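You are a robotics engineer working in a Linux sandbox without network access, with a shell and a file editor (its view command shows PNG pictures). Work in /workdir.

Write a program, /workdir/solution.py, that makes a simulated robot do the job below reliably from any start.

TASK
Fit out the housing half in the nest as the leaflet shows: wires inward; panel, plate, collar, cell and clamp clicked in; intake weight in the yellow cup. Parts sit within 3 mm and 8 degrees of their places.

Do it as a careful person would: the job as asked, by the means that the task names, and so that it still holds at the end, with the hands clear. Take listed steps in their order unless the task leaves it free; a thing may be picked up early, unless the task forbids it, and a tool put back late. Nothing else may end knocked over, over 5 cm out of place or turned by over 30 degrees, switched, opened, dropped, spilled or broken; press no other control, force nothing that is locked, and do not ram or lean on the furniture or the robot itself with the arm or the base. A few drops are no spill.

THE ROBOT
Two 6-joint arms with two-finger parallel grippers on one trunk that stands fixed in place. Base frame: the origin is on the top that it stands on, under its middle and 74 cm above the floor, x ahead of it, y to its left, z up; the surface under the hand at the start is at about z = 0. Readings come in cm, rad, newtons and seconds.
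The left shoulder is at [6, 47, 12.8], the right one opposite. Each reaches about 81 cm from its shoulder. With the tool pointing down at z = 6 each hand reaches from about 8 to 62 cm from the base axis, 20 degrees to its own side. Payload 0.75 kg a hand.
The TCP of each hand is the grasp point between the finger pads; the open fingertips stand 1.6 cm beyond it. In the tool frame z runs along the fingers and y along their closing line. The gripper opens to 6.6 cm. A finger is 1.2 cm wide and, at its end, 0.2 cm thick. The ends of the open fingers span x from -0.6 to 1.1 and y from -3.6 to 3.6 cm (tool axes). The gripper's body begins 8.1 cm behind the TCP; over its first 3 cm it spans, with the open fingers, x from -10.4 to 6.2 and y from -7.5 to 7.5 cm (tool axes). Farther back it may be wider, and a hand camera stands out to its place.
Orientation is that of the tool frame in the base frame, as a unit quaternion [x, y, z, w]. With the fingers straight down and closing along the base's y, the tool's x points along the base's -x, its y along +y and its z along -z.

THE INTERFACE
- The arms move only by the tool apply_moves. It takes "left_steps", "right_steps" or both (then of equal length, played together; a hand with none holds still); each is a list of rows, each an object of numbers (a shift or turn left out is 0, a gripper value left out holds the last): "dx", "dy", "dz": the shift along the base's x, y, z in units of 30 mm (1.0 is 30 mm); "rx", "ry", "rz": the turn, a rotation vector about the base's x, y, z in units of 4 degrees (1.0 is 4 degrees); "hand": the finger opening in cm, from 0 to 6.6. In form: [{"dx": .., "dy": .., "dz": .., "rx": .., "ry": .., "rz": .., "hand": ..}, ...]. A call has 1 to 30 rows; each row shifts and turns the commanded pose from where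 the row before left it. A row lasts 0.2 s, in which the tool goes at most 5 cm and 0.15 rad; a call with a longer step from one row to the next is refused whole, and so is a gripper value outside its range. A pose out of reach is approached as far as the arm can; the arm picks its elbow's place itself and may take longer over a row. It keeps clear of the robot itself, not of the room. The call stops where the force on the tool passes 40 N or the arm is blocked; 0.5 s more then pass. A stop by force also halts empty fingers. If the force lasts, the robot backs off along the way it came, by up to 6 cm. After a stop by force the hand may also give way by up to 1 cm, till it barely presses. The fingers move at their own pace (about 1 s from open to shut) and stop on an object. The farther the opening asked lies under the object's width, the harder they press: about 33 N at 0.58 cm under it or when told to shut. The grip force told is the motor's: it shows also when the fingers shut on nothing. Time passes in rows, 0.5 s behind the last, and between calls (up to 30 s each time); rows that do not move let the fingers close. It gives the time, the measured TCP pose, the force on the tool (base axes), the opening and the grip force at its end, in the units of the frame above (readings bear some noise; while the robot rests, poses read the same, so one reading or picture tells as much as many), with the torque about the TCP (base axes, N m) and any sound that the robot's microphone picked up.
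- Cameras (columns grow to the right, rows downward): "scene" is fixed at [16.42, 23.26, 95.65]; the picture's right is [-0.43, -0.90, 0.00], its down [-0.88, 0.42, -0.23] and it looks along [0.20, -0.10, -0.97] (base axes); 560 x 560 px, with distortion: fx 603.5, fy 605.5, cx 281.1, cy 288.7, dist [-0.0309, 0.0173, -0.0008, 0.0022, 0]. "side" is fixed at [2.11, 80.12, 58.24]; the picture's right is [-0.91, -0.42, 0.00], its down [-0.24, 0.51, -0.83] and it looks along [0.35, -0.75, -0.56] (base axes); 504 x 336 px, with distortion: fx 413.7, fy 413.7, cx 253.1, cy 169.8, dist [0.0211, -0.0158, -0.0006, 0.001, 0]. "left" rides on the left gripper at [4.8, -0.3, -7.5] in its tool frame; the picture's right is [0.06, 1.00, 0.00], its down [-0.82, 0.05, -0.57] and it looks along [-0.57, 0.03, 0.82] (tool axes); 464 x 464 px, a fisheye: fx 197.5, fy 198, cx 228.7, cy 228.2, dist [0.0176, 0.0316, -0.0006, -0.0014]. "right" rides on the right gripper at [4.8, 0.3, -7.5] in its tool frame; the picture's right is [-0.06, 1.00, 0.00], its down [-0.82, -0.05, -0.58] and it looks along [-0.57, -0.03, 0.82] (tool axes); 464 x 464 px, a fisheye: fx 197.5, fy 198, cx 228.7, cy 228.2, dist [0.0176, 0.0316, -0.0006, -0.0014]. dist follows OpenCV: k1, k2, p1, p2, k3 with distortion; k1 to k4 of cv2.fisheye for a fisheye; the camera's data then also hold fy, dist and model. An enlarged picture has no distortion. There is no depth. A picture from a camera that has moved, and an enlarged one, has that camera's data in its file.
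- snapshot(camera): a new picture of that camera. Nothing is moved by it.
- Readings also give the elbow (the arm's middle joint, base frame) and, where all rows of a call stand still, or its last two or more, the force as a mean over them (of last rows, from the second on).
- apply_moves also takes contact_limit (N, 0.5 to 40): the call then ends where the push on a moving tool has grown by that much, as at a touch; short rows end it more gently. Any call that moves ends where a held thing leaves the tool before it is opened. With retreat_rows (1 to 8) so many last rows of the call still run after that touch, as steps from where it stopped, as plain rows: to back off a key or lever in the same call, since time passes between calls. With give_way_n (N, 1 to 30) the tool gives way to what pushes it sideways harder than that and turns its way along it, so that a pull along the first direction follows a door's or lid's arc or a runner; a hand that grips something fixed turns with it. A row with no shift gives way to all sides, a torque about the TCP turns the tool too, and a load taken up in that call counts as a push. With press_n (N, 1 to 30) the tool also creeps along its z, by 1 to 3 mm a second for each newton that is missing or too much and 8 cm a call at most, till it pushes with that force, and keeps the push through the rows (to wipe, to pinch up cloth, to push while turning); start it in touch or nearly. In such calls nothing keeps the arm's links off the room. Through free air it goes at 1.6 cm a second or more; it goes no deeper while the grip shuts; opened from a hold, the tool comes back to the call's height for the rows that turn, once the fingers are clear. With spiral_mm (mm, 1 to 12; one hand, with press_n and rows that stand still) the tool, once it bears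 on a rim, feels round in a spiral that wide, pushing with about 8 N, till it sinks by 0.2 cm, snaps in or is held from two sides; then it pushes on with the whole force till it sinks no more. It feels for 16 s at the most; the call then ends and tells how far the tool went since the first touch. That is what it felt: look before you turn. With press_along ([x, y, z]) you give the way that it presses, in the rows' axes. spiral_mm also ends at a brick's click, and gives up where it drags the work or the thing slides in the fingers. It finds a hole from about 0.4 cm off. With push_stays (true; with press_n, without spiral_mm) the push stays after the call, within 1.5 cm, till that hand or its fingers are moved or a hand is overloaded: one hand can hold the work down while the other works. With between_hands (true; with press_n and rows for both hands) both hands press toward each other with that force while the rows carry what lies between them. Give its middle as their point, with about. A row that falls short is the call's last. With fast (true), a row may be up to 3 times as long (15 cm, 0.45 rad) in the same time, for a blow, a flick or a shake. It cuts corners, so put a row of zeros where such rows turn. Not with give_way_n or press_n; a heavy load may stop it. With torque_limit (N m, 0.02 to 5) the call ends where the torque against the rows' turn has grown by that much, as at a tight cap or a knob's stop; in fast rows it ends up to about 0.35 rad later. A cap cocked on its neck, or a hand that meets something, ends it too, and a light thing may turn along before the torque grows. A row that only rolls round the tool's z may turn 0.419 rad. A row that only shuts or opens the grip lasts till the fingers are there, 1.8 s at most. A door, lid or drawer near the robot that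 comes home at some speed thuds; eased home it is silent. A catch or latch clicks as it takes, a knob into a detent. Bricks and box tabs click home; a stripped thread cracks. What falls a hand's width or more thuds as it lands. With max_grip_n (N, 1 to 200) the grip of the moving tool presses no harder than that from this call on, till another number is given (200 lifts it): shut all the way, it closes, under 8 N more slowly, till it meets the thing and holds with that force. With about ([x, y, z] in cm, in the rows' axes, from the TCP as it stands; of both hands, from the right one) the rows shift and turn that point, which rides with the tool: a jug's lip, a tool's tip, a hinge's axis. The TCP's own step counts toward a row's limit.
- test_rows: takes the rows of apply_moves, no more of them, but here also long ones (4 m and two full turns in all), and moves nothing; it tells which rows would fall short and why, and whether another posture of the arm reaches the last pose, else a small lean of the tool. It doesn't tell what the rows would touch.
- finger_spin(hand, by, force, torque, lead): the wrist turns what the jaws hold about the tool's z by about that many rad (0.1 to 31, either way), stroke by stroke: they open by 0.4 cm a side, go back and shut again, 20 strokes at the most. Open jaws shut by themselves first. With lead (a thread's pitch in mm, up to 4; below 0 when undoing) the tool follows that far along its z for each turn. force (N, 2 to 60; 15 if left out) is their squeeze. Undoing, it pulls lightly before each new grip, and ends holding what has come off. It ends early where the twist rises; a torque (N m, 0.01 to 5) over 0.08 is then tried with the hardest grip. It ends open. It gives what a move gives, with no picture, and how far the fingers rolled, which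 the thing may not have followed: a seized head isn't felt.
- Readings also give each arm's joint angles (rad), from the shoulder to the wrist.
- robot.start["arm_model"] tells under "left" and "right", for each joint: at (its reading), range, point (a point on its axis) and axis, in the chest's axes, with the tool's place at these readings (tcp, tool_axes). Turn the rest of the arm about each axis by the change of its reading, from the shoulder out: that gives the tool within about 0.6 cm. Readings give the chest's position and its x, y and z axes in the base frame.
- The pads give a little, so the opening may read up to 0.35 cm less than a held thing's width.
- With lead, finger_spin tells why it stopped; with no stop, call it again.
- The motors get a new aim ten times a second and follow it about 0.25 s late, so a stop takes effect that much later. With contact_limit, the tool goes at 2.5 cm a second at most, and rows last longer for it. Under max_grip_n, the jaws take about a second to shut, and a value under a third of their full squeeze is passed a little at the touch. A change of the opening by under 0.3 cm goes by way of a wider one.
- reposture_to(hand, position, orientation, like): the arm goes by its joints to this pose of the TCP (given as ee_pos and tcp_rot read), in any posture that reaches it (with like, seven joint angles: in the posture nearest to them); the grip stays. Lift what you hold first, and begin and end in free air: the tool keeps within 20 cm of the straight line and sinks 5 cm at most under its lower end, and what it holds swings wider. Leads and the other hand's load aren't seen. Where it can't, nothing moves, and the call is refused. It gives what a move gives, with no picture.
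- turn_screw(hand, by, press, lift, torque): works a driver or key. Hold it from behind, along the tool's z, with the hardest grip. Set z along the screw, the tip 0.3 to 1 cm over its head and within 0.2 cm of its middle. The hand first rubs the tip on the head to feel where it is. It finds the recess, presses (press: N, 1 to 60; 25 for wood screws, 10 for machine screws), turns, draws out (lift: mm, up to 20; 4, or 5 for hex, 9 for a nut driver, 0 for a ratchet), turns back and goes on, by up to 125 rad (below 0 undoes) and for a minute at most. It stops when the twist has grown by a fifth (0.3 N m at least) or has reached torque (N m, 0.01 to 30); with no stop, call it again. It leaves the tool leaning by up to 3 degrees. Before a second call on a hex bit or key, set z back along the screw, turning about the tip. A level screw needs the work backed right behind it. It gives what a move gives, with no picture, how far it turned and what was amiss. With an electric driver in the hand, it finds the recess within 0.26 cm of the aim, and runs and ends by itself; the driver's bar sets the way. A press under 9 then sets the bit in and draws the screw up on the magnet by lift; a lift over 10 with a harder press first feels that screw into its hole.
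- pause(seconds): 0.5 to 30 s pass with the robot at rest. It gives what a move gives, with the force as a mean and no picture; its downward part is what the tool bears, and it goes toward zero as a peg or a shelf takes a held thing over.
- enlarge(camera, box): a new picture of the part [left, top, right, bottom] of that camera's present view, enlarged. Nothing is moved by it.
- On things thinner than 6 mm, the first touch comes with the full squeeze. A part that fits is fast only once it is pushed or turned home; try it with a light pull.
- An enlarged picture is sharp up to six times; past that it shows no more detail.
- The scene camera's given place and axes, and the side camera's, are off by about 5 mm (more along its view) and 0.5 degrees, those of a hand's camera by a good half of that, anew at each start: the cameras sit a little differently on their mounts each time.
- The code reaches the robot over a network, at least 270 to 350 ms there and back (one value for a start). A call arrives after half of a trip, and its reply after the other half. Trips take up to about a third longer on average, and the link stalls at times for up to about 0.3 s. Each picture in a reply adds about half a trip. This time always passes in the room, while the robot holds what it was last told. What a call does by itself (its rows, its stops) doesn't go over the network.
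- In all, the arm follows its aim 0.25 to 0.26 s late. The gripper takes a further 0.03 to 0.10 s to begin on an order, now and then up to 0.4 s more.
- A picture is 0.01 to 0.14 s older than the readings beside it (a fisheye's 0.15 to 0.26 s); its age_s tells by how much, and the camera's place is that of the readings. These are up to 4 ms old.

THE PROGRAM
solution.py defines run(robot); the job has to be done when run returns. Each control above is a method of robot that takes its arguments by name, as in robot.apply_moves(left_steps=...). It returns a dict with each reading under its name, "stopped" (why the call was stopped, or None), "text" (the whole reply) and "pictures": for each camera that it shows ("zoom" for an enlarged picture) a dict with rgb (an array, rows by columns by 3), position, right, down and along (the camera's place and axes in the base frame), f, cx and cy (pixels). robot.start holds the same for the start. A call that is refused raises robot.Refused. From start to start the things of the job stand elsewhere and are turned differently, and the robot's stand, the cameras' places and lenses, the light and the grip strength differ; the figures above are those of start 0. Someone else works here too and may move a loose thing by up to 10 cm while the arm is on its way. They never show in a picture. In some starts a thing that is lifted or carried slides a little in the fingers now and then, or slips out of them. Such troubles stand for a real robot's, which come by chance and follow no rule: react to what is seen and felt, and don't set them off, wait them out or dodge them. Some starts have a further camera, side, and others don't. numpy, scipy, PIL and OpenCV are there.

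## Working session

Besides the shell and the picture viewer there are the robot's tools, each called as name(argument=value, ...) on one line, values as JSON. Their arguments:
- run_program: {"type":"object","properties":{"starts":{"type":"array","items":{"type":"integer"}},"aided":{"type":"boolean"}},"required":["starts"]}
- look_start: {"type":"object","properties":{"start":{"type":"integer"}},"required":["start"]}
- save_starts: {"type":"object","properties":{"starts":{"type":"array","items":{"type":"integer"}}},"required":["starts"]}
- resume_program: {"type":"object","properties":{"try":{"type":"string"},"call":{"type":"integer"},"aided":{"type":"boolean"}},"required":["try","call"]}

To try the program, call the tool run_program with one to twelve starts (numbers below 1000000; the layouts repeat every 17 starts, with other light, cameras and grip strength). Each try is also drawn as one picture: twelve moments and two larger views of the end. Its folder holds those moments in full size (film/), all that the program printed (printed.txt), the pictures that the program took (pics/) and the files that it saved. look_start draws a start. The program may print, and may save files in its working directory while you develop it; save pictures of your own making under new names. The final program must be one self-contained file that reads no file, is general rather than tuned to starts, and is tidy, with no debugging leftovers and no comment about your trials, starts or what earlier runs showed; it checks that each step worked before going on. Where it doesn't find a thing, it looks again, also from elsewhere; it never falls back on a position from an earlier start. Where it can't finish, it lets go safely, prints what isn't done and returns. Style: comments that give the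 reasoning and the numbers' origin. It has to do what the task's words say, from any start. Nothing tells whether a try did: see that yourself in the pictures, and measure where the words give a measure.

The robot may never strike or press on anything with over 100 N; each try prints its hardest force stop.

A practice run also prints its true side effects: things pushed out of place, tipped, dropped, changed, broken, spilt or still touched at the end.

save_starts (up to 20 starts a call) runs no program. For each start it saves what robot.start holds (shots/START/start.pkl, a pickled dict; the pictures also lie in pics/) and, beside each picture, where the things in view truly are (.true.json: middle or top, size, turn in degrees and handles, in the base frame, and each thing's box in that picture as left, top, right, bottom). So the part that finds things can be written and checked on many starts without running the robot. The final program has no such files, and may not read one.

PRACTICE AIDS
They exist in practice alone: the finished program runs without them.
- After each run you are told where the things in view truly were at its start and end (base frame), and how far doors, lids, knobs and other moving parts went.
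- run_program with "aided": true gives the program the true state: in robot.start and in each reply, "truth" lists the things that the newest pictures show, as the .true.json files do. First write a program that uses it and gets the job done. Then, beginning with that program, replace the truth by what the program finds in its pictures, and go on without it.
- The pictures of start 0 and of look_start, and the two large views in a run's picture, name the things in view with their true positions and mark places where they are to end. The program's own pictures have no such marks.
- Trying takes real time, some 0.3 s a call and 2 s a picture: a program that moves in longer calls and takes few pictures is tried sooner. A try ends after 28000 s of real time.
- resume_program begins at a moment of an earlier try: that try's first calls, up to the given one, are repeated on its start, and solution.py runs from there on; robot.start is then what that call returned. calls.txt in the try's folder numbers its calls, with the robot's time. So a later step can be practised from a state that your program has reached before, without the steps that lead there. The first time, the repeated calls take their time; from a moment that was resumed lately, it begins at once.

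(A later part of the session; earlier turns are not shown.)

View /workdir/tmp/m.png

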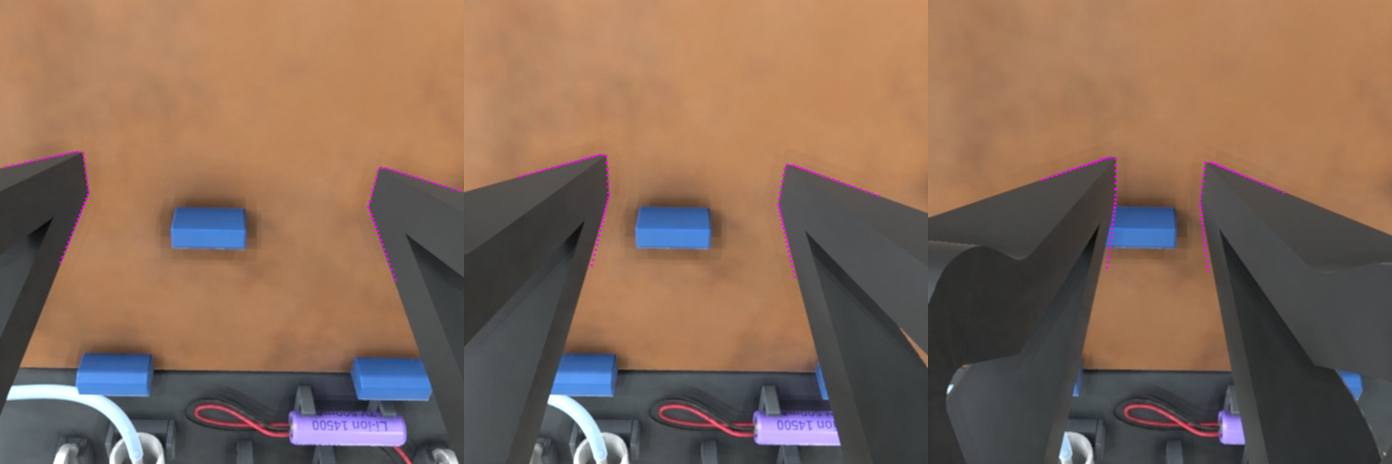

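```bash
cd /workdir; sed -i 's/^p=dict.*/p=dict(x0=.1,x1=1.1,zt=1.6,t=.15,X0=-.65,X1=2.05,Y=2.1,yo=0.,yb=0.)/' dev/fit_finger.py; python3 dev/fit_finger.py t,X0,X1,Y,yo,x0; python3 - <<'E'
import pickle,numpy as np
st=pickle.load(open('shots/0/start.pkl','rb'))
print(st.keys()); m=st['arm_model']['left']
for k,v in m.items(): print(k,np.round(v,3).tolist())
print(st['text'][-600:])
E
cat runs/008_start2/calls.txt | head -12 | cut -c1-200
```

```text
0.23151936302864864 {'x0': np.float64(0.098), 'x1': 1.1, 'zt': 1.6, 't': np.float64(0.147), 'X0': np.float64(-0.612), 'X1': np.float64(2.036), 'Y': np.float64(2.082), 'yo': np.float64(0.011), 'yb': 0.0}
[[-0.03  0.01 -0.21  0.02  0.11  0.27]
 [ 0.22 -0.07  0.09 -0.08 -0.22  0.2 ]
 [ 0.05  0.11 -0.24 -0.21 -0.09 -0.2 ]
 [ 0.08 -0.08 -0.75 -0.    0.02  0.09]
 [-0.18  0.02 -0.09 -0.02  0.43 -0.1 ]
 [-0.14 -0.07 -0.35  0.01 -0.01  0.15]]
dict_keys(['stopped', 'text', 't', 'left_ee_pos', 'left_tcp_rot', 'left_ft_force', 'left_moment', 'left_finger_gap', 'left_gripper_force', 'left_joint angles', 'left_elbow', 'right_ee_pos', 'right_tcp_rot', 'right_ft_force', 'right_moment', 'right_finger_gap', 'right_gripper_force', 'right_joint angles', 'right_elbow', 'chest position', 'chest axes', 'pictures', 'arm_model'])
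at [0.87, 0.083, 0.0, 1.289, 0.003, 1.784, 0.866]
range [[-3.054, 3.054], [-1.815, 1.222], [0.0, 0.0], [0.035, 3.107], [-3.054, 3.054], [-1.833, 2.199], [-3.054, 3.054]]
point [[6.0, 47.0, -4.8], [6.0, 47.0, 0.0], [6.0, 47.0, 0.0], [11.44, 40.56, 29.4], [24.09, 25.58, 33.35], [30.41, 18.09, 35.32], [30.29, 18.19, 24.85]]
axis [[0.0, 0.0, -1.0], [0.764, 0.645, 0.0], [0.0, 0.0, 0.0], [0.764, 0.645, 0.0], [-0.632, 0.749, -0.197], [0.764, 0.645, -0.002], [0.012, -0.01, 1.0]]
1 3.3 s apply_moves
2 5.7 s apply_moves
3 10.4 s apply_moves
4 11.4 s apply_moves
5 11.7 s snapshot
6 12.2 s enlarge
7 13.8 s apply_moves
8 14.2 s snapshot
9 14.6 s enlarge
10 16.1 s apply_moves
11 16.4 s snapshot
12 16.9 s enlargeTraceback (most recent call last):
  File "<stdin>", line 4, in <module>
    return _wrapfunc(a, 'round', decimals=decimals, out=out)
    return _wrapit(obj, method, *args, **kwds)
    result = getattr(arr, method)(*args, **kwds)
numpy._core._exceptions._UFuncOutputCastingError: Cannot cast ufunc 'multiply' output from dtype('float64') to dtype('bool') with casting rule 'same_kind'
```

```bash
cd /workdir
python3 - <<'E'
import pickle,numpy as np
st=pickle.load(open('shots/0/start.pkl','rb'))
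m=st['arm_model']['left']
for k,v in m.items():
    if k not in('at','range','point','axis'): print(k,v)
print(st['text'][:900])
for s in range(17):
    st=pickle.load(open(f'shots/{s}/start.pkl','rb')); print(s,st['left_ee_pos'],st['right_ee_pos'],st['chest position'],np.round(st['arm_model']['left']['point'][0],1),list(st['pictures']))
E
```

```text
slides [False, False, False, False, False, False, False]
tcp [30.19, 18.28, 15.35]
tool_axes [[-0.9999, 0.0036, 0.0107], [0.0037, 0.9999, 0.0096], [-0.0107, 0.0097, -0.9999]]
t: 0.0
left_ee_pos: [30.19, 18.25, 28.16]
left_tcp_rot: [0.002, 1.0, 0.005, -0.005]
left_ft_force: [0.4, 0.8, 0.2]
left_moment: [0.02, 0.06, -0.01]
left_finger_gap: 6.59
left_gripper_force: 0.0
left_joint angles: [0.869, 0.084, 0.0, 1.29, 0.002, 1.784, 0.866]
left_elbow: [11.25, 40.77, 42.14]
right_ee_pos: [28.28, -5.61, 26.23]
right_tcp_rot: [-0.002, 1.0, -0.007, -0.004]
right_ft_force: [0.2, -0.2, 0.0]
right_moment: [-0.02, -0.03, -0.03]
right_finger_gap: 6.6
right_gripper_force: 0.0
right_joint angles: [1.077, 0.464, 0.0, 0.792, 0.0, 1.901, 1.073]
right_elbow: [15.06, -30.77, 36.97]
chest position: [0.01, 0.0, 12.8]
chest axes: [[1.0, 0.0, 0.0], [0.0, 1.0, 0.0], [0.0, 0.0, 1.0]]
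0 [30.19, 18.25, 28.16] [28.28, -5.61, 26.23] [0.01, 0.0, 12.8] [ 6.  47.  -4.8] ['scene', 'right', 'left', 'side']
1 [28.16, 21.44, 30.47] [34.51, -7.21, 21.55] [0.0, -0.01, 12.81] [ 6.  47.  -4.8] ['scene', 'right', 'left', 'side']
2 [35.94, 29.17, 21.71] [28.66, -3.49, 23.76] [0.01, 0.01, 12.82] [ 6.  47.  -4.8] ['scene', 'right', 'left', 'side']
3 [33.31, 25.23, 24.38] [28.43, -4.88, 26.56] [0.0, 0.01, 12.79] [ 6.  47.  -4.8] ['scene', 'right', 'left', 'side']
4 [34.38, 28.15, 26.97] [34.99, -4.93, 21.55] [-0.01, 0.01, 12.81] [ 6.  47.  -4.8] ['scene', 'right', 'left', 'side']
5 [27.74, 22.0, 29.85] [28.82, -2.4, 24.24] [0.01, -0.0, 12.78] [ 6.  47.  -4.8] ['scene', 'right', 'left', 'side']
6 [28.61, 20.83, 30.2] [35.17, -3.28, 21.49] [-0.01, 0.0, 12.81] [ 6.  47.  -4.8] ['scene', 'right', 'left', 'side']
7 [28.59, 20.91, 31.37] [28.12, -6.29, 27.04] [-0.0, -0.01, 12.8] [ 6.  47.  -4.8] ['scene', 'right', 'left', 'side']
8 [31.72, 27.26, 26.37] [35.24, -2.73, 21.08] [0.01, 0.0, 12.8] [ 6.  47.  -4.8] ['scene', 'right', 'left', 'side']
9 [32.06, 26.87, 28.3] [33.87, -9.75, 21.56] [0.01, -0.01, 12.8] [ 6.  47.  -4.8] ['scene', 'right', 'left', 'side']
10 [37.06, 25.31, 21.73] [34.96, -4.86, 21.52] [0.02, -0.0, 12.81] [ 6.  47.  -4.8] ['scene', 'right', 'left', 'side']
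11 [29.92, 18.81, 24.89] [34.19, -8.61, 21.56] [0.0, -0.01, 12.8] [ 6.  47.  -4.8] ['scene', 'right', 'left', 'side']
12 [28.81, 20.56, 28.37] [34.24, -8.5, 21.49] [-0.03, 0.01, 12.81] [ 6.  47.  -4.8] ['scene', 'right', 'left', 'side']
13 [34.44, 23.7, 21.74] [34.0, -9.5, 25.5] [-0.02, -0.01, 12.8] [ 6.  47.  -4.8] ['scene', 'right', 'left', 'side']
14 [33.45, 25.04, 24.76] [34.83, -5.59, 21.49] [0.01, 0.0, 12.79] [ 6.  47.  -4.8] ['scene', 'right', 'left', 'side']
15 [29.4, 19.71, 29.87] [34.22, -8.46, 21.58] [0.01, -0.01, 12.83] [ 6.  47.  -4.8] ['scene', 'right', 'left', 'side']
16 [34.04, 24.18, 26.42] [35.25, -2.98, 20.88] [-0.03, 0.01, 12.8] [ 6.  47.  -4.8] ['scene', 'right', 'left', 'side']
```

```bash
mkdir -p /workdir/src; cd /workdir; cat > src/a_geom.py <<'E'
import cv2
import numpy as np
from scipy.ndimage import gaussian_filter1d
from scipy.spatial.transform import Rotation


def unit(v):
    v = np.asarray(v, float)
    return v / (np.linalg.norm(v, axis=-1, keepdims=True) + 1e-12)


def frame(rotation=np.eye(3), place=(0, 0, 0)):
    pose = np.eye(4)
    pose[:3, :3], pose[:3, 3] = rotation, place
    return pose


def shift(x=0, y=0, z=0):
    return frame(place=(x, y, z))


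def turn(axis, degrees):
    return frame(Rotation.from_euler(axis, degrees, degrees=True).as_matrix())


def inv(pose):
    return frame(pose[:3, :3].T, -pose[:3, :3].T @ pose[:3, 3])


def put(pose, points):
    return np.asarray(points, float) @ pose[:3, :3].T + pose[:3, 3]


def twist(v):
    return frame(Rotation.from_rotvec(v[3:]).as_matrix(), v[:3])


def untwist(pose):
    return np.r_[pose[:3, 3], Rotation.from_matrix(pose[:3, :3]).as_rotvec()]


def step_between(a, b):
    """Shift and turn (about a's own origin, in the outer axes) that bring pose a to pose b."""
    return np.r_[b[:3, 3] - a[:3, 3], Rotation.from_matrix(b[:3, :3] @ a[:3, :3].T).as_rotvec()]


def stepped(pose, step):
    return frame(Rotation.from_rotvec(step[3:]).as_matrix() @ pose[:3, :3], pose[:3, 3] + step[:3])


def apart(a, b):
    """Distance (cm) and angle (degrees) between two poses."""
    step = step_between(a, b)
    return np.linalg.norm(step[:3]), np.degrees(np.linalg.norm(step[3:]))


def heading(pose):
    return np.degrees(np.arctan2(pose[1, 0], pose[0, 0]))


DOWN = turn('y', 180)
E
cat > tmp/exp1.py <<'E'
JOINTS=[0,1,3,4,5,6]
class Arm:
    def __init__(s,robot,side):
        s.robot,s.side=robot,side; s.model=robot.start['arm_model'][side]; s.read(robot.start); s.aim=s.pose.copy()
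    def read(s,r):
        s.pose=frame(Rotation.from_quat(r[s.side+'_tcp_rot']).as_matrix(),r[s.side+'_ee_pos']); s.q=np.array(r[s.side+'_joint angles'])[JOINTS]
        s.force=np.array(r[s.side+'_ft_force']); s.mom=np.array(r[s.side+'_moment']); s.t=r['t']
    def jac(s):
        m=s.model; T=np.eye(4); cols=[]
        for i,q in zip(JOINTS,s.q):
            a=unit(T[:3,:3]@m['axis'][i]); p=put(T,m['point'][i]); cols.append((a,p))
            T=shift(*p)@frame(Rotation.from_rotvec(a*(q-m['at'][i])).as_matrix())@shift(*-p)@T
        tcp=put(T,m['tcp'])
        return np.array([np.r_[np.cross(a,tcp-p),a] for a,p in cols]).T
    def send(s,aims,**kw):
        rows=[]
        for a in aims:
            d=step_between(s.aim,a); s.aim=a
            rows.append(dict(zip(['dx','dy','dz','rx','ry','rz'],np.r_[d[:3]/3,np.degrees(d[3:])/4].tolist())))
        r=s.robot.apply_moves(**{s.side+'_steps':rows},**kw); s.read(r); return r
    def go(s,goal):
        d=step_between(s.aim,goal); n=int(max(np.linalg.norm(d[:3])/2,np.linalg.norm(d[3:])/.1))+1
        return s.send([stepped(s.aim,d*(i+1)/n) for i in range(n)])
    def lag(s): return np.linalg.solve(s.jac(),step_between(s.pose,s.aim))
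def run(robot):
    np.set_printoptions(precision=1,suppress=True,linewidth=200,floatmode='fixed')
    R=Arm(robot,'right'); R.go(shift(22,-32,30)@DOWN)
    A=Arm(robot,'left'); out=[]
    for P in ([35.5,19.5,9],[35.5,1,9],[25,18,8],[46,12,9]):
        A.go(shift(*P)@DOWN); base=A.aim.copy(); J=A.jac(); p0=A.pose.copy()
        print('P',P,'err',10*step_between(A.aim,A.pose)[:3])
        u=np.array([.5,1,-1,1.5,1.5,1.5])
        for k in [4,4.5,5,0,-4,-4.5,-5,-5.1,-5.2,-5.3,-5.3,-5.3,5,5.1,5.2,5.3,5.3]:
            A.send([stepped(base,J@u*k*.005)])
            dq=np.linalg.solve(J,step_between(p0,A.pose)); tau=J.T@np.r_[A.force/100,A.mom]
            out.append((P,k,dq,A.lag(),tau))
            if P[1]==1: print(k,1000*dq,1000*A.lag(),10*tau)
    import pickle; pickle.dump(out,open('out.pkl','wb'))
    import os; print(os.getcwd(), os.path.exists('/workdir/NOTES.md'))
E
cat src/a_geom.py tmp/exp1.py > solution.py
```

```text
(no output)
```

run_program(starts=[2], aided=true)

```text
start 2: the program ran to its end; ended at 88 s after 73 calls; force stops 0; side effects: none; picture: runs/009_start2/film.png
truly, at the start (base frame, cm): bare housing half middle [40.2, 36.0, 0.8], turned -92.0 degrees; leaded pump middle [46.7, 9.7, 3.0], turned -90.0 degrees; piped intake weight middle [40.7, -3.6, 1.7], turned 90.0 degrees; leaded switch panel middle [46.7, 19.4, 3.0], turned -90.0 degrees; leaded lamp plate middle [46.7, 0.5, 3.0], turned -90.0 degrees; leaded battery cell middle [41.7, 13.8, 2.5], turned -180.0 degrees; piped bottle collar middle [44.3, 4.2, 3.0], turned -90.0 degrees; pump clamp middle [25.4, 33.0, 1.3], turned -85.0 degrees; short intake tube middle [41.2, 1.4, 2.0]; crank case middle [35.5, -13.5, 3.6], turned -90.0 degrees;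 black motor wire middle [48.7, 16.5, 2.2]; diaphragm holder middle [27.0, -16.5, 0.7], turned -90.0 degrees; red cell wire middle [43.4, 12.2, 1.7]; red motor wire middle [49.8, 16.5, 2.0]; black cell wire middle [43.6, 11.7, 1.7]; large motor middle [44.0, -13.5, 3.2], turned -90.0 degrees
truly, at the end (base frame, cm): bare housing half middle [40.2, 36.0, 0.8], turned -92.0 degrees; leaded pump middle [46.7, 9.7, 3.0], turned -90.0 degrees; piped intake weight middle [40.7, -3.6, 1.7], turned 90.0 degrees; leaded switch panel middle [46.7, 19.4, 3.0], turned -90.0 degrees; leaded lamp plate middle [46.7, 0.5, 3.0], turned -90.0 degrees; leaded battery cell middle [41.7, 13.8, 2.5], turned -180.0 degrees; piped bottle collar middle [44.3, 4.2, 3.0], turned -90.0 degrees; pump clamp middle [25.4, 33.0, 1.3], turned -85.0 degrees; black cell wire middle [43.6, 11.7, 1.7]; red cell wire middle [43.4, 12.2, 1.7]; short feed tube middle [46.9, 5.0, 3.3]; black lamp wire middle [51.1, 11.0, 1.9]; red lamp wire middle [51.7, 10.9, 1.7]; short intake tube middle [41.2, 1.4, 2.0]; sprayer leaflet middle [64.8, 19.8, 13.3], turned -91.0 degrees; large motor middle [44.0, -13.5, 3.2], turned -90.0 degrees
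P [35.5, 19.5, 9] err [-0.9  1.3  3.9]
P [35.5, 1, 9] err [-1.5  4.1 -1.0]
4 [ 10.1  26.5 -31.4  22.9  36.1  26.2] [  0.2  12.0 -25.6  10.8   9.8   0.3] [-2.4 23.9 55.6 -1.6 39.9  0.1]
4.5 [ 10.7  30.8 -33.1  23.6  36.3  28.8] [  0.8  10.2 -26.3  14.0  13.1   1.6] [-2.8 28.4 63.1 -1.9 45.7 -0.1]
5 [ 12.2  32.4 -35.1  28.0  37.2  37.9] [  0.6  11.0 -26.7  13.3  16.0  -3.6] [-6.1 10.7 36.4 -2.9 28.7  0.1]
0 [  4.8  32.9 -32.2   0.3  13.8   6.7] [ -4.3 -15.3  -3.0   3.3   1.5 -10.6] [ -1.2  -9.0 -34.4   1.0 -27.1   0.5]
-4 [ -3.6  20.4  -5.3 -31.9 -21.2 -27.1] [ -6.1 -23.2  -9.1   6.2   6.0  -7.9] [  0.7 -14.0 -62.5   1.3 -52.2   0.4]
-4.5 [ -5.7  20.9  -6.9 -31.9 -20.2 -29.1] [ -5.4 -26.3  -4.7   2.6   0.9  -9.5] [  0.4  17.3  -2.0   1.3 -12.7   0.2]
-5 [ -8.3  15.1   0.3 -33.8 -29.8 -39.6] [ -4.0 -22.8  -9.8   0.8   7.2  -3.0] [ -0.0  -8.5 -59.7   1.2 -52.4   0.2]
-5.1 [ -8.8  14.8   0.3 -33.8 -29.5 -40.1] [ -3.8 -23.0  -9.1   0.1   5.9  -3.2] [  4.7  -0.9 -40.6   2.8 -38.1   0.3]
-5.2 [ -8.9  13.1   2.0 -35.5 -30.6 -40.1] [ -3.9 -21.7 -10.6   1.0   6.4  -4.0] [  0.4   1.6 -36.1   1.0 -35.5   0.4]
-5.3 [ -8.8  13.5   0.7 -39.9 -30.1 -39.6] [ -4.2 -22.5  -9.0   4.8   5.4  -5.3] [  1.2  18.0  -2.7   1.6 -14.6   0.3]
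-5.3 [ -9.0  13.6  -0.6 -39.9 -29.0 -39.8] [ -4.1 -22.5  -7.9   4.8   4.3  -5.1] [  1.8  10.7  -8.4   1.7 -16.1  -0.1]
-5.3 [ -9.5  14.2  -3.3 -39.9 -26.8 -40.3] [ -3.6 -23.1  -5.2   4.7   2.2  -4.6] [  6.9  12.3  -4.6   3.1 -13.0  -0.1]
5 [ 16.2  34.3 -38.9  26.9  40.7  28.0] [ -3.4   8.8 -22.3  14.4  12.0   6.2] [-1.9 24.1 55.6 -2.1 39.9 -0.1]
5.1 [ 16.2  41.7 -52.9  29.9  54.0  33.8] [-3.1  1.8 -8.5 12.0 -0.5  1.1] [-2.3 27.4 61.6 -1.2 43.9  0.0]
5.2 [ 15.5  43.2 -54.0  31.5  54.6  32.9] [-2.1  0.7 -7.9 11.1 -0.4  2.7] [-5.5  1.4 18.2 -2.4 17.4 -0.5]
5.3 [ 15.6  42.9 -53.8  31.6  54.7  33.0] [-2.0  1.6 -8.7 11.9  0.3  3.3] [ 1.0 -3.4  8.4 -0.4 11.2 -0.6]
5.3 [ 15.6  43.0 -53.5  31.6  54.4  33.0] [-2.0  1.5 -8.9 11.9  0.6  3.3] [-3.8 -1.5  9.5 -1.8 11.0 -0.5]
P [25, 18, 8] err [-1.4  0.5 -4.1]
P [46, 12, 9] err [-3.9 -0.4 -4.4]
/workdir/runs/009_start2 True
```

```bash
cd /workdir; python3 - <<'E'
s=open('tmp/exp1.py').read()
s=s[:s.index('def run')]
open('tmp/arm0.py','w').write(s)
E
cat > tmp/exp2.py <<'E'
def run(robot):
    R=Arm(robot,'right'); R.go(shift(22,-32,30)@DOWN)
    A=Arm(robot,'left'); out=[]
    def rec(tag): out.append((tag,A.t,A.aim.copy(),A.pose.copy(),A.q.copy(),A.force.copy(),A.mom.copy(),A.jac()))
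    for P in ([35.5,1,9],[35.5,19.5,9]):
        A.go(shift(*P)@DOWN); rec('go')
        for w in (.5,.5,2,5): A.read(robot.pause(seconds=w)); rec('wait')
        for d in ([0,0,-1],[0,0,-.1],[0,0,-.1],[0,0,-.1],[0,0,-.1],[0,0,.4],[0,0,.4],[0,0,.4],[0,0,.4],[0,.4,0],[0,.1,0],[0,.1,0],[0,-.4,0],[0,-.4,0],[0,-.4,0]):
            A.send([shift(*d)@A.aim]); rec(str(d))
            for w in (.5,2): A.read(robot.pause(seconds=w)); rec('wait')
    import pickle; pickle.dump(out,open('out.pkl','wb'))
E
cat src/a_geom.py tmp/arm0.py tmp/exp2.py > solution.py
```

```text
(no output)
```

run_program(starts=[2], aided=true)

```text
start 2: the program ran to its end; ended at 192 s after 101 calls; force stops 0; side effects: none; picture: runs/010_start2/film.png
truly, at the start (base frame, cm): bare housing half middle [40.2, 36.0, 0.8], turned -92.0 degrees; leaded pump middle [46.7, 9.7, 3.0], turned -90.0 degrees; piped intake weight middle [40.7, -3.6, 1.7], turned 90.0 degrees; leaded switch panel middle [46.7, 19.4, 3.0], turned -90.0 degrees; leaded lamp plate middle [46.7, 0.5, 3.0], turned -90.0 degrees; leaded battery cell middle [41.7, 13.8, 2.5], turned -180.0 degrees; piped bottle collar middle [44.3, 4.2, 3.0], turned -90.0 degrees; pump clamp middle [25.4, 33.0, 1.3], turned -85.0 degrees; short intake tube middle [41.2, 1.4, 2.0]; crank case middle [35.5, -13.5, 3.6], turned -90.0 degrees; black motor wire middle [48.7, 16.5, 2.2]; diaphragm holder middle [27.0, -16.5, 0.7], turned -90.0 degrees; red cell wire middle [43.4, 12.2, 1.7]; red motor wire middle [49.8, 16.5, 2.0]; black cell wire middle [43.6, 11.7, 1.7]; large motor middle [44.0, -13.5, 3.2], turned -90.0 degrees
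truly, at the end (base frame, cm): bare housing half middle [40.2, 36.0, 0.8], turned -92.0 degrees; leaded pump middle [46.7, 9.7, 3.0], turned -90.0 degrees; piped intake weight middle [40.7, -3.6, 1.7], turned 90.0 degrees; leaded switch panel middle [46.7, 19.4, 3.0], turned -90.0 degrees; leaded lamp plate middle [46.7, 0.5, 3.0], turned -90.0 degrees; leaded battery cell middle [41.7, 13.8, 2.5], turned -180.0 degrees; piped bottle collar middle [44.3, 4.2, 3.0], turned -90.0 degrees; pump clamp middle [25.4, 33.0, 1.3], turned -85.0 degrees; red cell wire middle [43.4, 12.2, 1.7]; black cell wire middle [43.6, 11.7, 1.7]; short feed tube middle [46.9, 5.0, 3.3]; black lamp wire middle [51.1, 11.0, 1.9]; short intake tube middle [41.2, 1.4, 2.0]; red lamp wire middle [51.7, 10.9, 1.7]; sprayer leaflet middle [64.8, 19.8, 13.3], turned -91.0 degrees; crank case middle [35.5, -13.5, 3.6], turned -90.0 degrees
```

```bash
cd /workdir; python3 - <<'E'
import pickle,sys; sys.path.insert(0,'src')
from a_geom import *
np.set_printoptions(precision=1,suppress=True,linewidth=200,floatmode='fixed')
o=pickle.load(open('runs/010_start2/out.pkl','rb'))
for tag,t,aim,pose,q,F,M,J in o[:50]:
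    if tag=='go': p0=pose; a0=aim;t0=t
    print(f'{tag:14s}{t-t0:5.1f}',10*step_between(a0,pose)[:3],1000*np.linalg.solve(J,step_between(pose,aim)),F)
E
```

```text
go              0.0 [-0.4  2.1 -2.8] [ 0.7 -1.7 -6.4  2.0 -2.5 -1.4] [-12.9  18.5  -3.3]
wait            1.4 [-0.2  1.7 -2.7] [ 0.6 -3.9 -2.0  2.0 -4.7 -1.5] [-10.9  18.8  -3.5]
wait            2.8 [ 0.0  1.8 -2.3] [ 0.4 -2.8 -2.7  3.7 -4.0 -1.8] [-12.1  20.8  -3.6]
wait            5.6 [ 0.3  1.7 -2.1] [ 0.8 -3.9  0.1  3.7 -5.7 -1.4] [-9.4 15.4 -2.0]
wait           11.4 [ 0.4  1.3 -2.2] [ 0.5 -6.0  3.5  3.7 -7.0 -1.7] [-6.1 10.5 -0.7]
[0, 0, -1]     12.4 [ 1.3 -0.3 -7.3] [  0.1  -3.2  15.0   4.5 -11.2  -2.2] [ 2.1 -2.7  4.6]
wait           13.8 [ 1.1 -0.2 -8.0] [ -0.5  -4.2  14.4   5.5 -11.4  -2.9] [ 2.1 -3.3  5.0]
wait           16.6 [ 1.0  0.1 -8.7] [  0.2  -4.0  11.7   3.9 -10.0  -2.1] [ 1.3 -0.9  4.6]
[0, 0, -0.1]   17.7 [ 1.0  0.1 -9.2] [ -0.2  -5.5  16.1   4.9 -14.6  -2.5] [-0.9  1.6  4.2]
wait           19.0 [ 0.9 -0.1 -9.6] [ -0.5  -6.2  16.1   4.9 -13.8  -2.9] [-0.5  0.3  4.3]
wait           21.8 [  1.2   0.3 -12.2] [-0.3 -5.4  5.9  6.6 -3.4 -2.9] [ 4.4 -5.1  4.1]
[0, 0, -0.1]   22.9 [  0.9   0.8 -14.9] [-0.6 -5.1 -0.5  7.7  1.0 -3.4] [ 6.5 -9.9  4.4]
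wait           24.4 [  0.8   0.9 -15.3] [-0.7 -4.6 -2.7  7.7  2.7 -3.5] [ 4.3 -6.6  3.3]
wait           27.2 [  0.6   0.8 -15.5] [-1.1 -4.6 -3.3  7.7  3.3 -3.9] [ 4.2 -5.1  2.7]
[0, 0, -0.1]   28.3 [  0.5   0.9 -16.2] [-1.1 -3.8 -3.8  7.7  3.0 -4.0] [  7.0 -10.2   4.0]
wait           29.6 [  0.5   0.8 -16.5] [-1.2 -4.4 -3.8  7.7  3.5 -4.1] [ 6.6 -8.6  4.5]
wait           32.5 [  0.1   1.0 -17.0] [-1.7 -2.8 -8.3  7.7  6.5 -4.6] [ 4.7 -6.9  2.2]
[0, 0, -0.1]   33.5 [  0.1   1.0 -17.1] [-1.7 -2.3 -6.2  7.7  3.9 -4.5] [-3.8  6.5  0.1]
wait           34.8 [  0.1   0.9 -17.2] [-1.8 -2.8 -5.7  7.7  3.8 -4.6] [-4.6  5.9  0.3]
wait           37.7 [  0.1   0.8 -17.3] [-1.9 -3.3 -5.1  7.7  3.8 -4.7] [-2.1  5.8 -0.3]
[0, 0, 0.4]    39.0 [ -0.1   1.8 -17.0] [-1.1 -7.6 -9.6  7.5  5.4 -4.0] [-8.0 12.5 -3.1]
wait           40.3 [ -0.4   1.5 -16.0] [-1.9 -7.5 -6.5  7.5  2.2 -4.7] [-7.9 13.6 -4.0]
wait           43.2 [ -0.3   1.2 -15.6] [-1.6 -7.1 -5.9  6.5  2.8 -4.3] [-5.9 10.6 -3.2]
[0, 0, 0.4]    44.2 [ -0.7   2.1 -15.5] [ -1.9 -10.4 -13.0   8.0   7.1  -4.8] [-7.3 11.7 -5.1]
wait           45.5 [ -0.6   1.9 -15.2] [ -1.6  -9.6 -13.5   6.9   8.4  -2.4] [-7.2 11.4 -4.7]
wait           48.4 [ -0.7   1.5 -14.4] [ -2.7  -9.4 -11.0   8.6   6.9  -3.7] [-4.9  8.7 -3.0]
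[0, 0, 0.4]    49.5 [ -0.8   2.2 -11.7] [ -1.4 -10.3 -13.8   6.3   6.7  -2.0] [-6.2  9.3 -5.0]
wait           50.8 [ -0.7   2.0 -11.3] [ -1.4 -11.3 -10.7   6.3   4.7  -2.0] [-5.9  8.6 -5.0]
wait           53.7 [ -0.7   1.7 -10.5] [ -2.3 -11.0  -8.4   8.0   3.2  -3.1] [ 0.5 -0.8 -1.9]
[0, 0, 0.4]    54.7 [-1.4  2.7 -9.9] [ -2.4 -13.6 -15.3   7.8   5.4  -3.1] [-3.2  4.8 -5.2]
wait           56.0 [-1.3  2.6 -9.4] [ -1.9 -12.3 -15.9   6.7   6.4  -2.5] [-2.8  4.2 -5.2]
wait           58.9 [-1.1  2.3 -8.5] [ -2.5 -12.5 -12.6   8.4   4.3  -3.2] [-0.9  1.8 -5.1]
[0, 0.4, 0]    60.0 [ -2.7   4.5 -11.3] [ -6.9 -21.9  -4.9   8.7   1.6  -7.8] [ 14.0 -24.0   1.2]
wait           61.3 [ -2.7   4.7 -11.1] [ -6.7 -20.9  -6.1   8.7   1.8  -7.6] [ 14.2 -22.7   0.7]
wait           64.1 [ -2.8   5.0 -10.4] [ -6.6 -19.0  -7.2   8.8   1.1  -7.5] [ 11.9 -19.5   0.4]
[0, 0.1, 0]    65.2 [ -1.8   5.0 -10.3] [ -5.2 -22.4  -0.5   6.6   1.2  -7.9] [ 13.2 -21.5   1.0]
wait           66.5 [ -1.9   5.4 -10.8] [ -5.4 -22.5  -2.2   7.7   1.2  -8.2] [ 12.6 -21.2   1.2]
wait           69.3 [ -1.9   5.5 -10.5] [ -5.3 -21.9  -2.2   7.8   0.7  -8.1] [ 10.9 -16.4   1.3]
[0, 0.1, 0]    70.4 [ -1.4   6.1 -10.3] [ -4.5 -23.0   0.5   6.7   0.7  -7.2] [  8.1 -14.0   0.1]
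wait           71.7 [ -1.3   6.2 -10.1] [ -4.3 -22.8   0.7   6.8   0.3  -7.0] [  8.7 -13.9  -0.4]
wait           74.6 [-1.3  6.2 -9.8] [ -4.3 -22.6   1.3   6.8  -0.5  -7.0] [  6.8 -11.4  -1.2]
[0, -0.4, 0]   75.7 [-0.3  5.0 -7.0] [ -0.4  -6.7 -18.1   8.1   8.5  -3.2] [-7.2 11.7 -5.1]
wait           77.2 [-0.2  4.8 -6.6] [ -0.5  -7.6 -15.2   8.1   6.5  -3.2] [-5.4 10.0 -5.1]
wait           80.0 [ 0.0  4.6 -6.0] [ -0.6  -5.9 -16.2   8.7   8.6  -3.4] [-2.7  4.6 -3.0]
[0, -0.4, 0]   81.3 [-0.3  0.9 -0.1] [ -1.0   9.0 -23.5   9.4  10.9  -3.7] [-8.3 13.7 -1.9]
wait           82.7 [-0.3  0.9 -0.2] [ -1.0   9.0 -23.8   9.4  11.2  -3.7] [-5.1  8.2  0.2]
wait           85.5 [-0.4  0.7 -0.4] [ -1.4   8.3 -23.2   9.4  11.4  -4.1] [-2.8  5.6 -0.8]
[0, -0.4, 0]   86.6 [-0.8 -3.3 -0.4] [ -2.0   9.9 -26.3   9.4  12.8  -2.6] [-12.6  19.9  -4.0]
wait           88.0 [-0.7 -3.6 -0.4] [ -2.1   8.3 -23.4   9.4  11.4  -2.7] [-10.5  19.3  -3.8]
wait           90.8 [-0.7 -3.8 -0.3] [ -2.3   7.5 -21.5   9.3  10.4  -2.9] [-9.7 15.8 -2.9]
```

```bash
cd /workdir; cat > tmp/exp3.py <<'E'
def run(robot):
    np.set_printoptions(precision=2,suppress=True,linewidth=200,floatmode='fixed')
    R=Arm(robot,'right'); R.go(shift(22,-32,30)@DOWN)
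    A=Arm(robot,'left'); rng=np.random.default_rng(0)
    H=np.array([4,16,-18,6,9,4])*1e-3
    alt=lambda n:np.linspace(1,0,n)*(-1)**np.arange(n)
    pats={'none':[0],'fast1.5':1.5*alt(12),'fast3':3*alt(16),'slow1.3':1.3*np.repeat(alt(9),2)}
    for P in ([35.5,1,8],[35.5,19.5,8]):
        A.go(shift(*P)@DOWN); base=A.aim.copy(); J=A.jac()
        for name,pat in pats.items():
            E=[];C=[]
            for i in range(8):
                g=shift(*rng.uniform(-.5,.5,3))@base
                A.send([stepped(g,J@H*k) for k in pat]+[g]); e=step_between(g,A.pose); p=A.pose
                A.read(robot.pause(seconds=3)); E.append(e); C.append(step_between(p,A.pose))
            k=np.array([10]*3+[57.3]*3); E=np.array(E)*k; C=np.array(C)*k
            print(P[1],name,'mean',E.mean(0)[:3],'sd',E.std(0),'creep',np.sqrt((C**2).mean(0))[:3])
E
cat src/a_geom.py tmp/arm0.py tmp/exp3.py > solution.py
```

```text
(no output)
```

run_program(starts=[2], aided=true)

```text
start 2: the program ran to its end; ended at 474 s after 131 calls; force stops 0; side effects: none; picture: runs/011_start2/film.png
truly, at the start (base frame, cm): bare housing half middle [40.2, 36.0, 0.8], turned -92.0 degrees; leaded pump middle [46.7, 9.7, 3.0], turned -90.0 degrees; piped intake weight middle [40.7, -3.6, 1.7], turned 90.0 degrees; leaded switch panel middle [46.7, 19.4, 3.0], turned -90.0 degrees; leaded lamp plate middle [46.7, 0.5, 3.0], turned -90.0 degrees; leaded battery cell middle [41.7, 13.8, 2.5], turned -180.0 degrees; piped bottle collar middle [44.3, 4.2, 3.0], turned -90.0 degrees; pump clamp middle [25.4, 33.0, 1.3], turned -85.0 degrees; short intake tube middle [41.2, 1.4, 2.0]; crank case middle [35.5, -13.5, 3.6], turned -90.0 degrees; black motor wire middle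 [48.7, 16.5, 2.2]; diaphragm holder middle [27.0, -16.5, 0.7], turned -90.0 degrees; red cell wire middle [43.4, 12.2, 1.7]; red motor wire middle [49.8, 16.5, 2.0]; black cell wire middle [43.6, 11.7, 1.7]; large motor middle [44.0, -13.5, 3.2], turned -90.0 degrees
truly, at the end (base frame, cm): bare housing half middle [40.2, 36.0, 0.8], turned -92.0 degrees; leaded pump middle [46.7, 9.7, 3.0], turned -90.0 degrees; piped intake weight middle [40.7, -3.6, 1.7], turned 90.0 degrees; leaded switch panel middle [46.7, 19.4, 3.0], turned -90.0 degrees; leaded lamp plate middle [46.7, 0.5, 3.0], turned -90.0 degrees; leaded battery cell middle [41.7, 13.8, 2.5], turned -180.0 degrees; piped bottle collar middle [44.3, 4.2, 3.0], turned -90.0 degrees; pump clamp middle [25.4, 33.0, 1.3], turned -85.0 degrees; red cell wire middle [43.4, 12.2, 1.7]; black cell wire middle [43.6, 11.7, 1.7]; short feed tube middle [46.9, 5.0, 3.3]; black lamp wire middle [51.1, 11.0, 1.9]; short intake tube middle [41.2, 1.4, 2.0]; red lamp wire middle [51.7, 10.9, 1.7]; sprayer leaflet middle [64.8, 19.8, 13.3], turned -91.0 degrees; crank case middle [35.5, -13.5, 3.6], turned -90.0 degrees
1 none mean [-0.53  1.00 -9.23] sd [1.22 0.90 5.00 0.43 0.27 0.07] creep [0.48 0.38 0.61]
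1 fast1.5 mean [-1.86  1.75 -8.33] sd [0.38 0.82 2.19 0.21 0.22 0.10] creep [0.26 0.37 1.06]
1 fast3 mean [-1.64 -0.65 -9.09] sd [0.69 1.06 2.40 0.25 0.17 0.10] creep [0.24 0.48 0.92]
1 slow1.3 mean [-0.45 -2.09 -9.24] sd [0.65 0.82 0.71 0.08 0.08 0.11] creep [0.13 0.12 0.46]
19.5 none mean [-0.74 -1.67 -3.24] sd [1.99 1.11 1.88 0.18 0.13 0.05] creep [0.44 0.40 0.43]
19.5 fast1.5 mean [-0.77 -3.10 -3.50] sd [0.62 0.50 1.06 0.09 0.16 0.15] creep [0.18 0.17 0.33]
19.5 fast3 mean [-0.85 -2.85 -3.06] sd [0.71 0.61 0.55 0.17 0.08 0.12] creep [0.26 0.32 0.43]
19.5 slow1.3 mean [-0.85 -3.31 -2.59] sd [0.43 0.62 0.91 0.16 0.12 0.10] creep [0.23 0.19 0.38]
```

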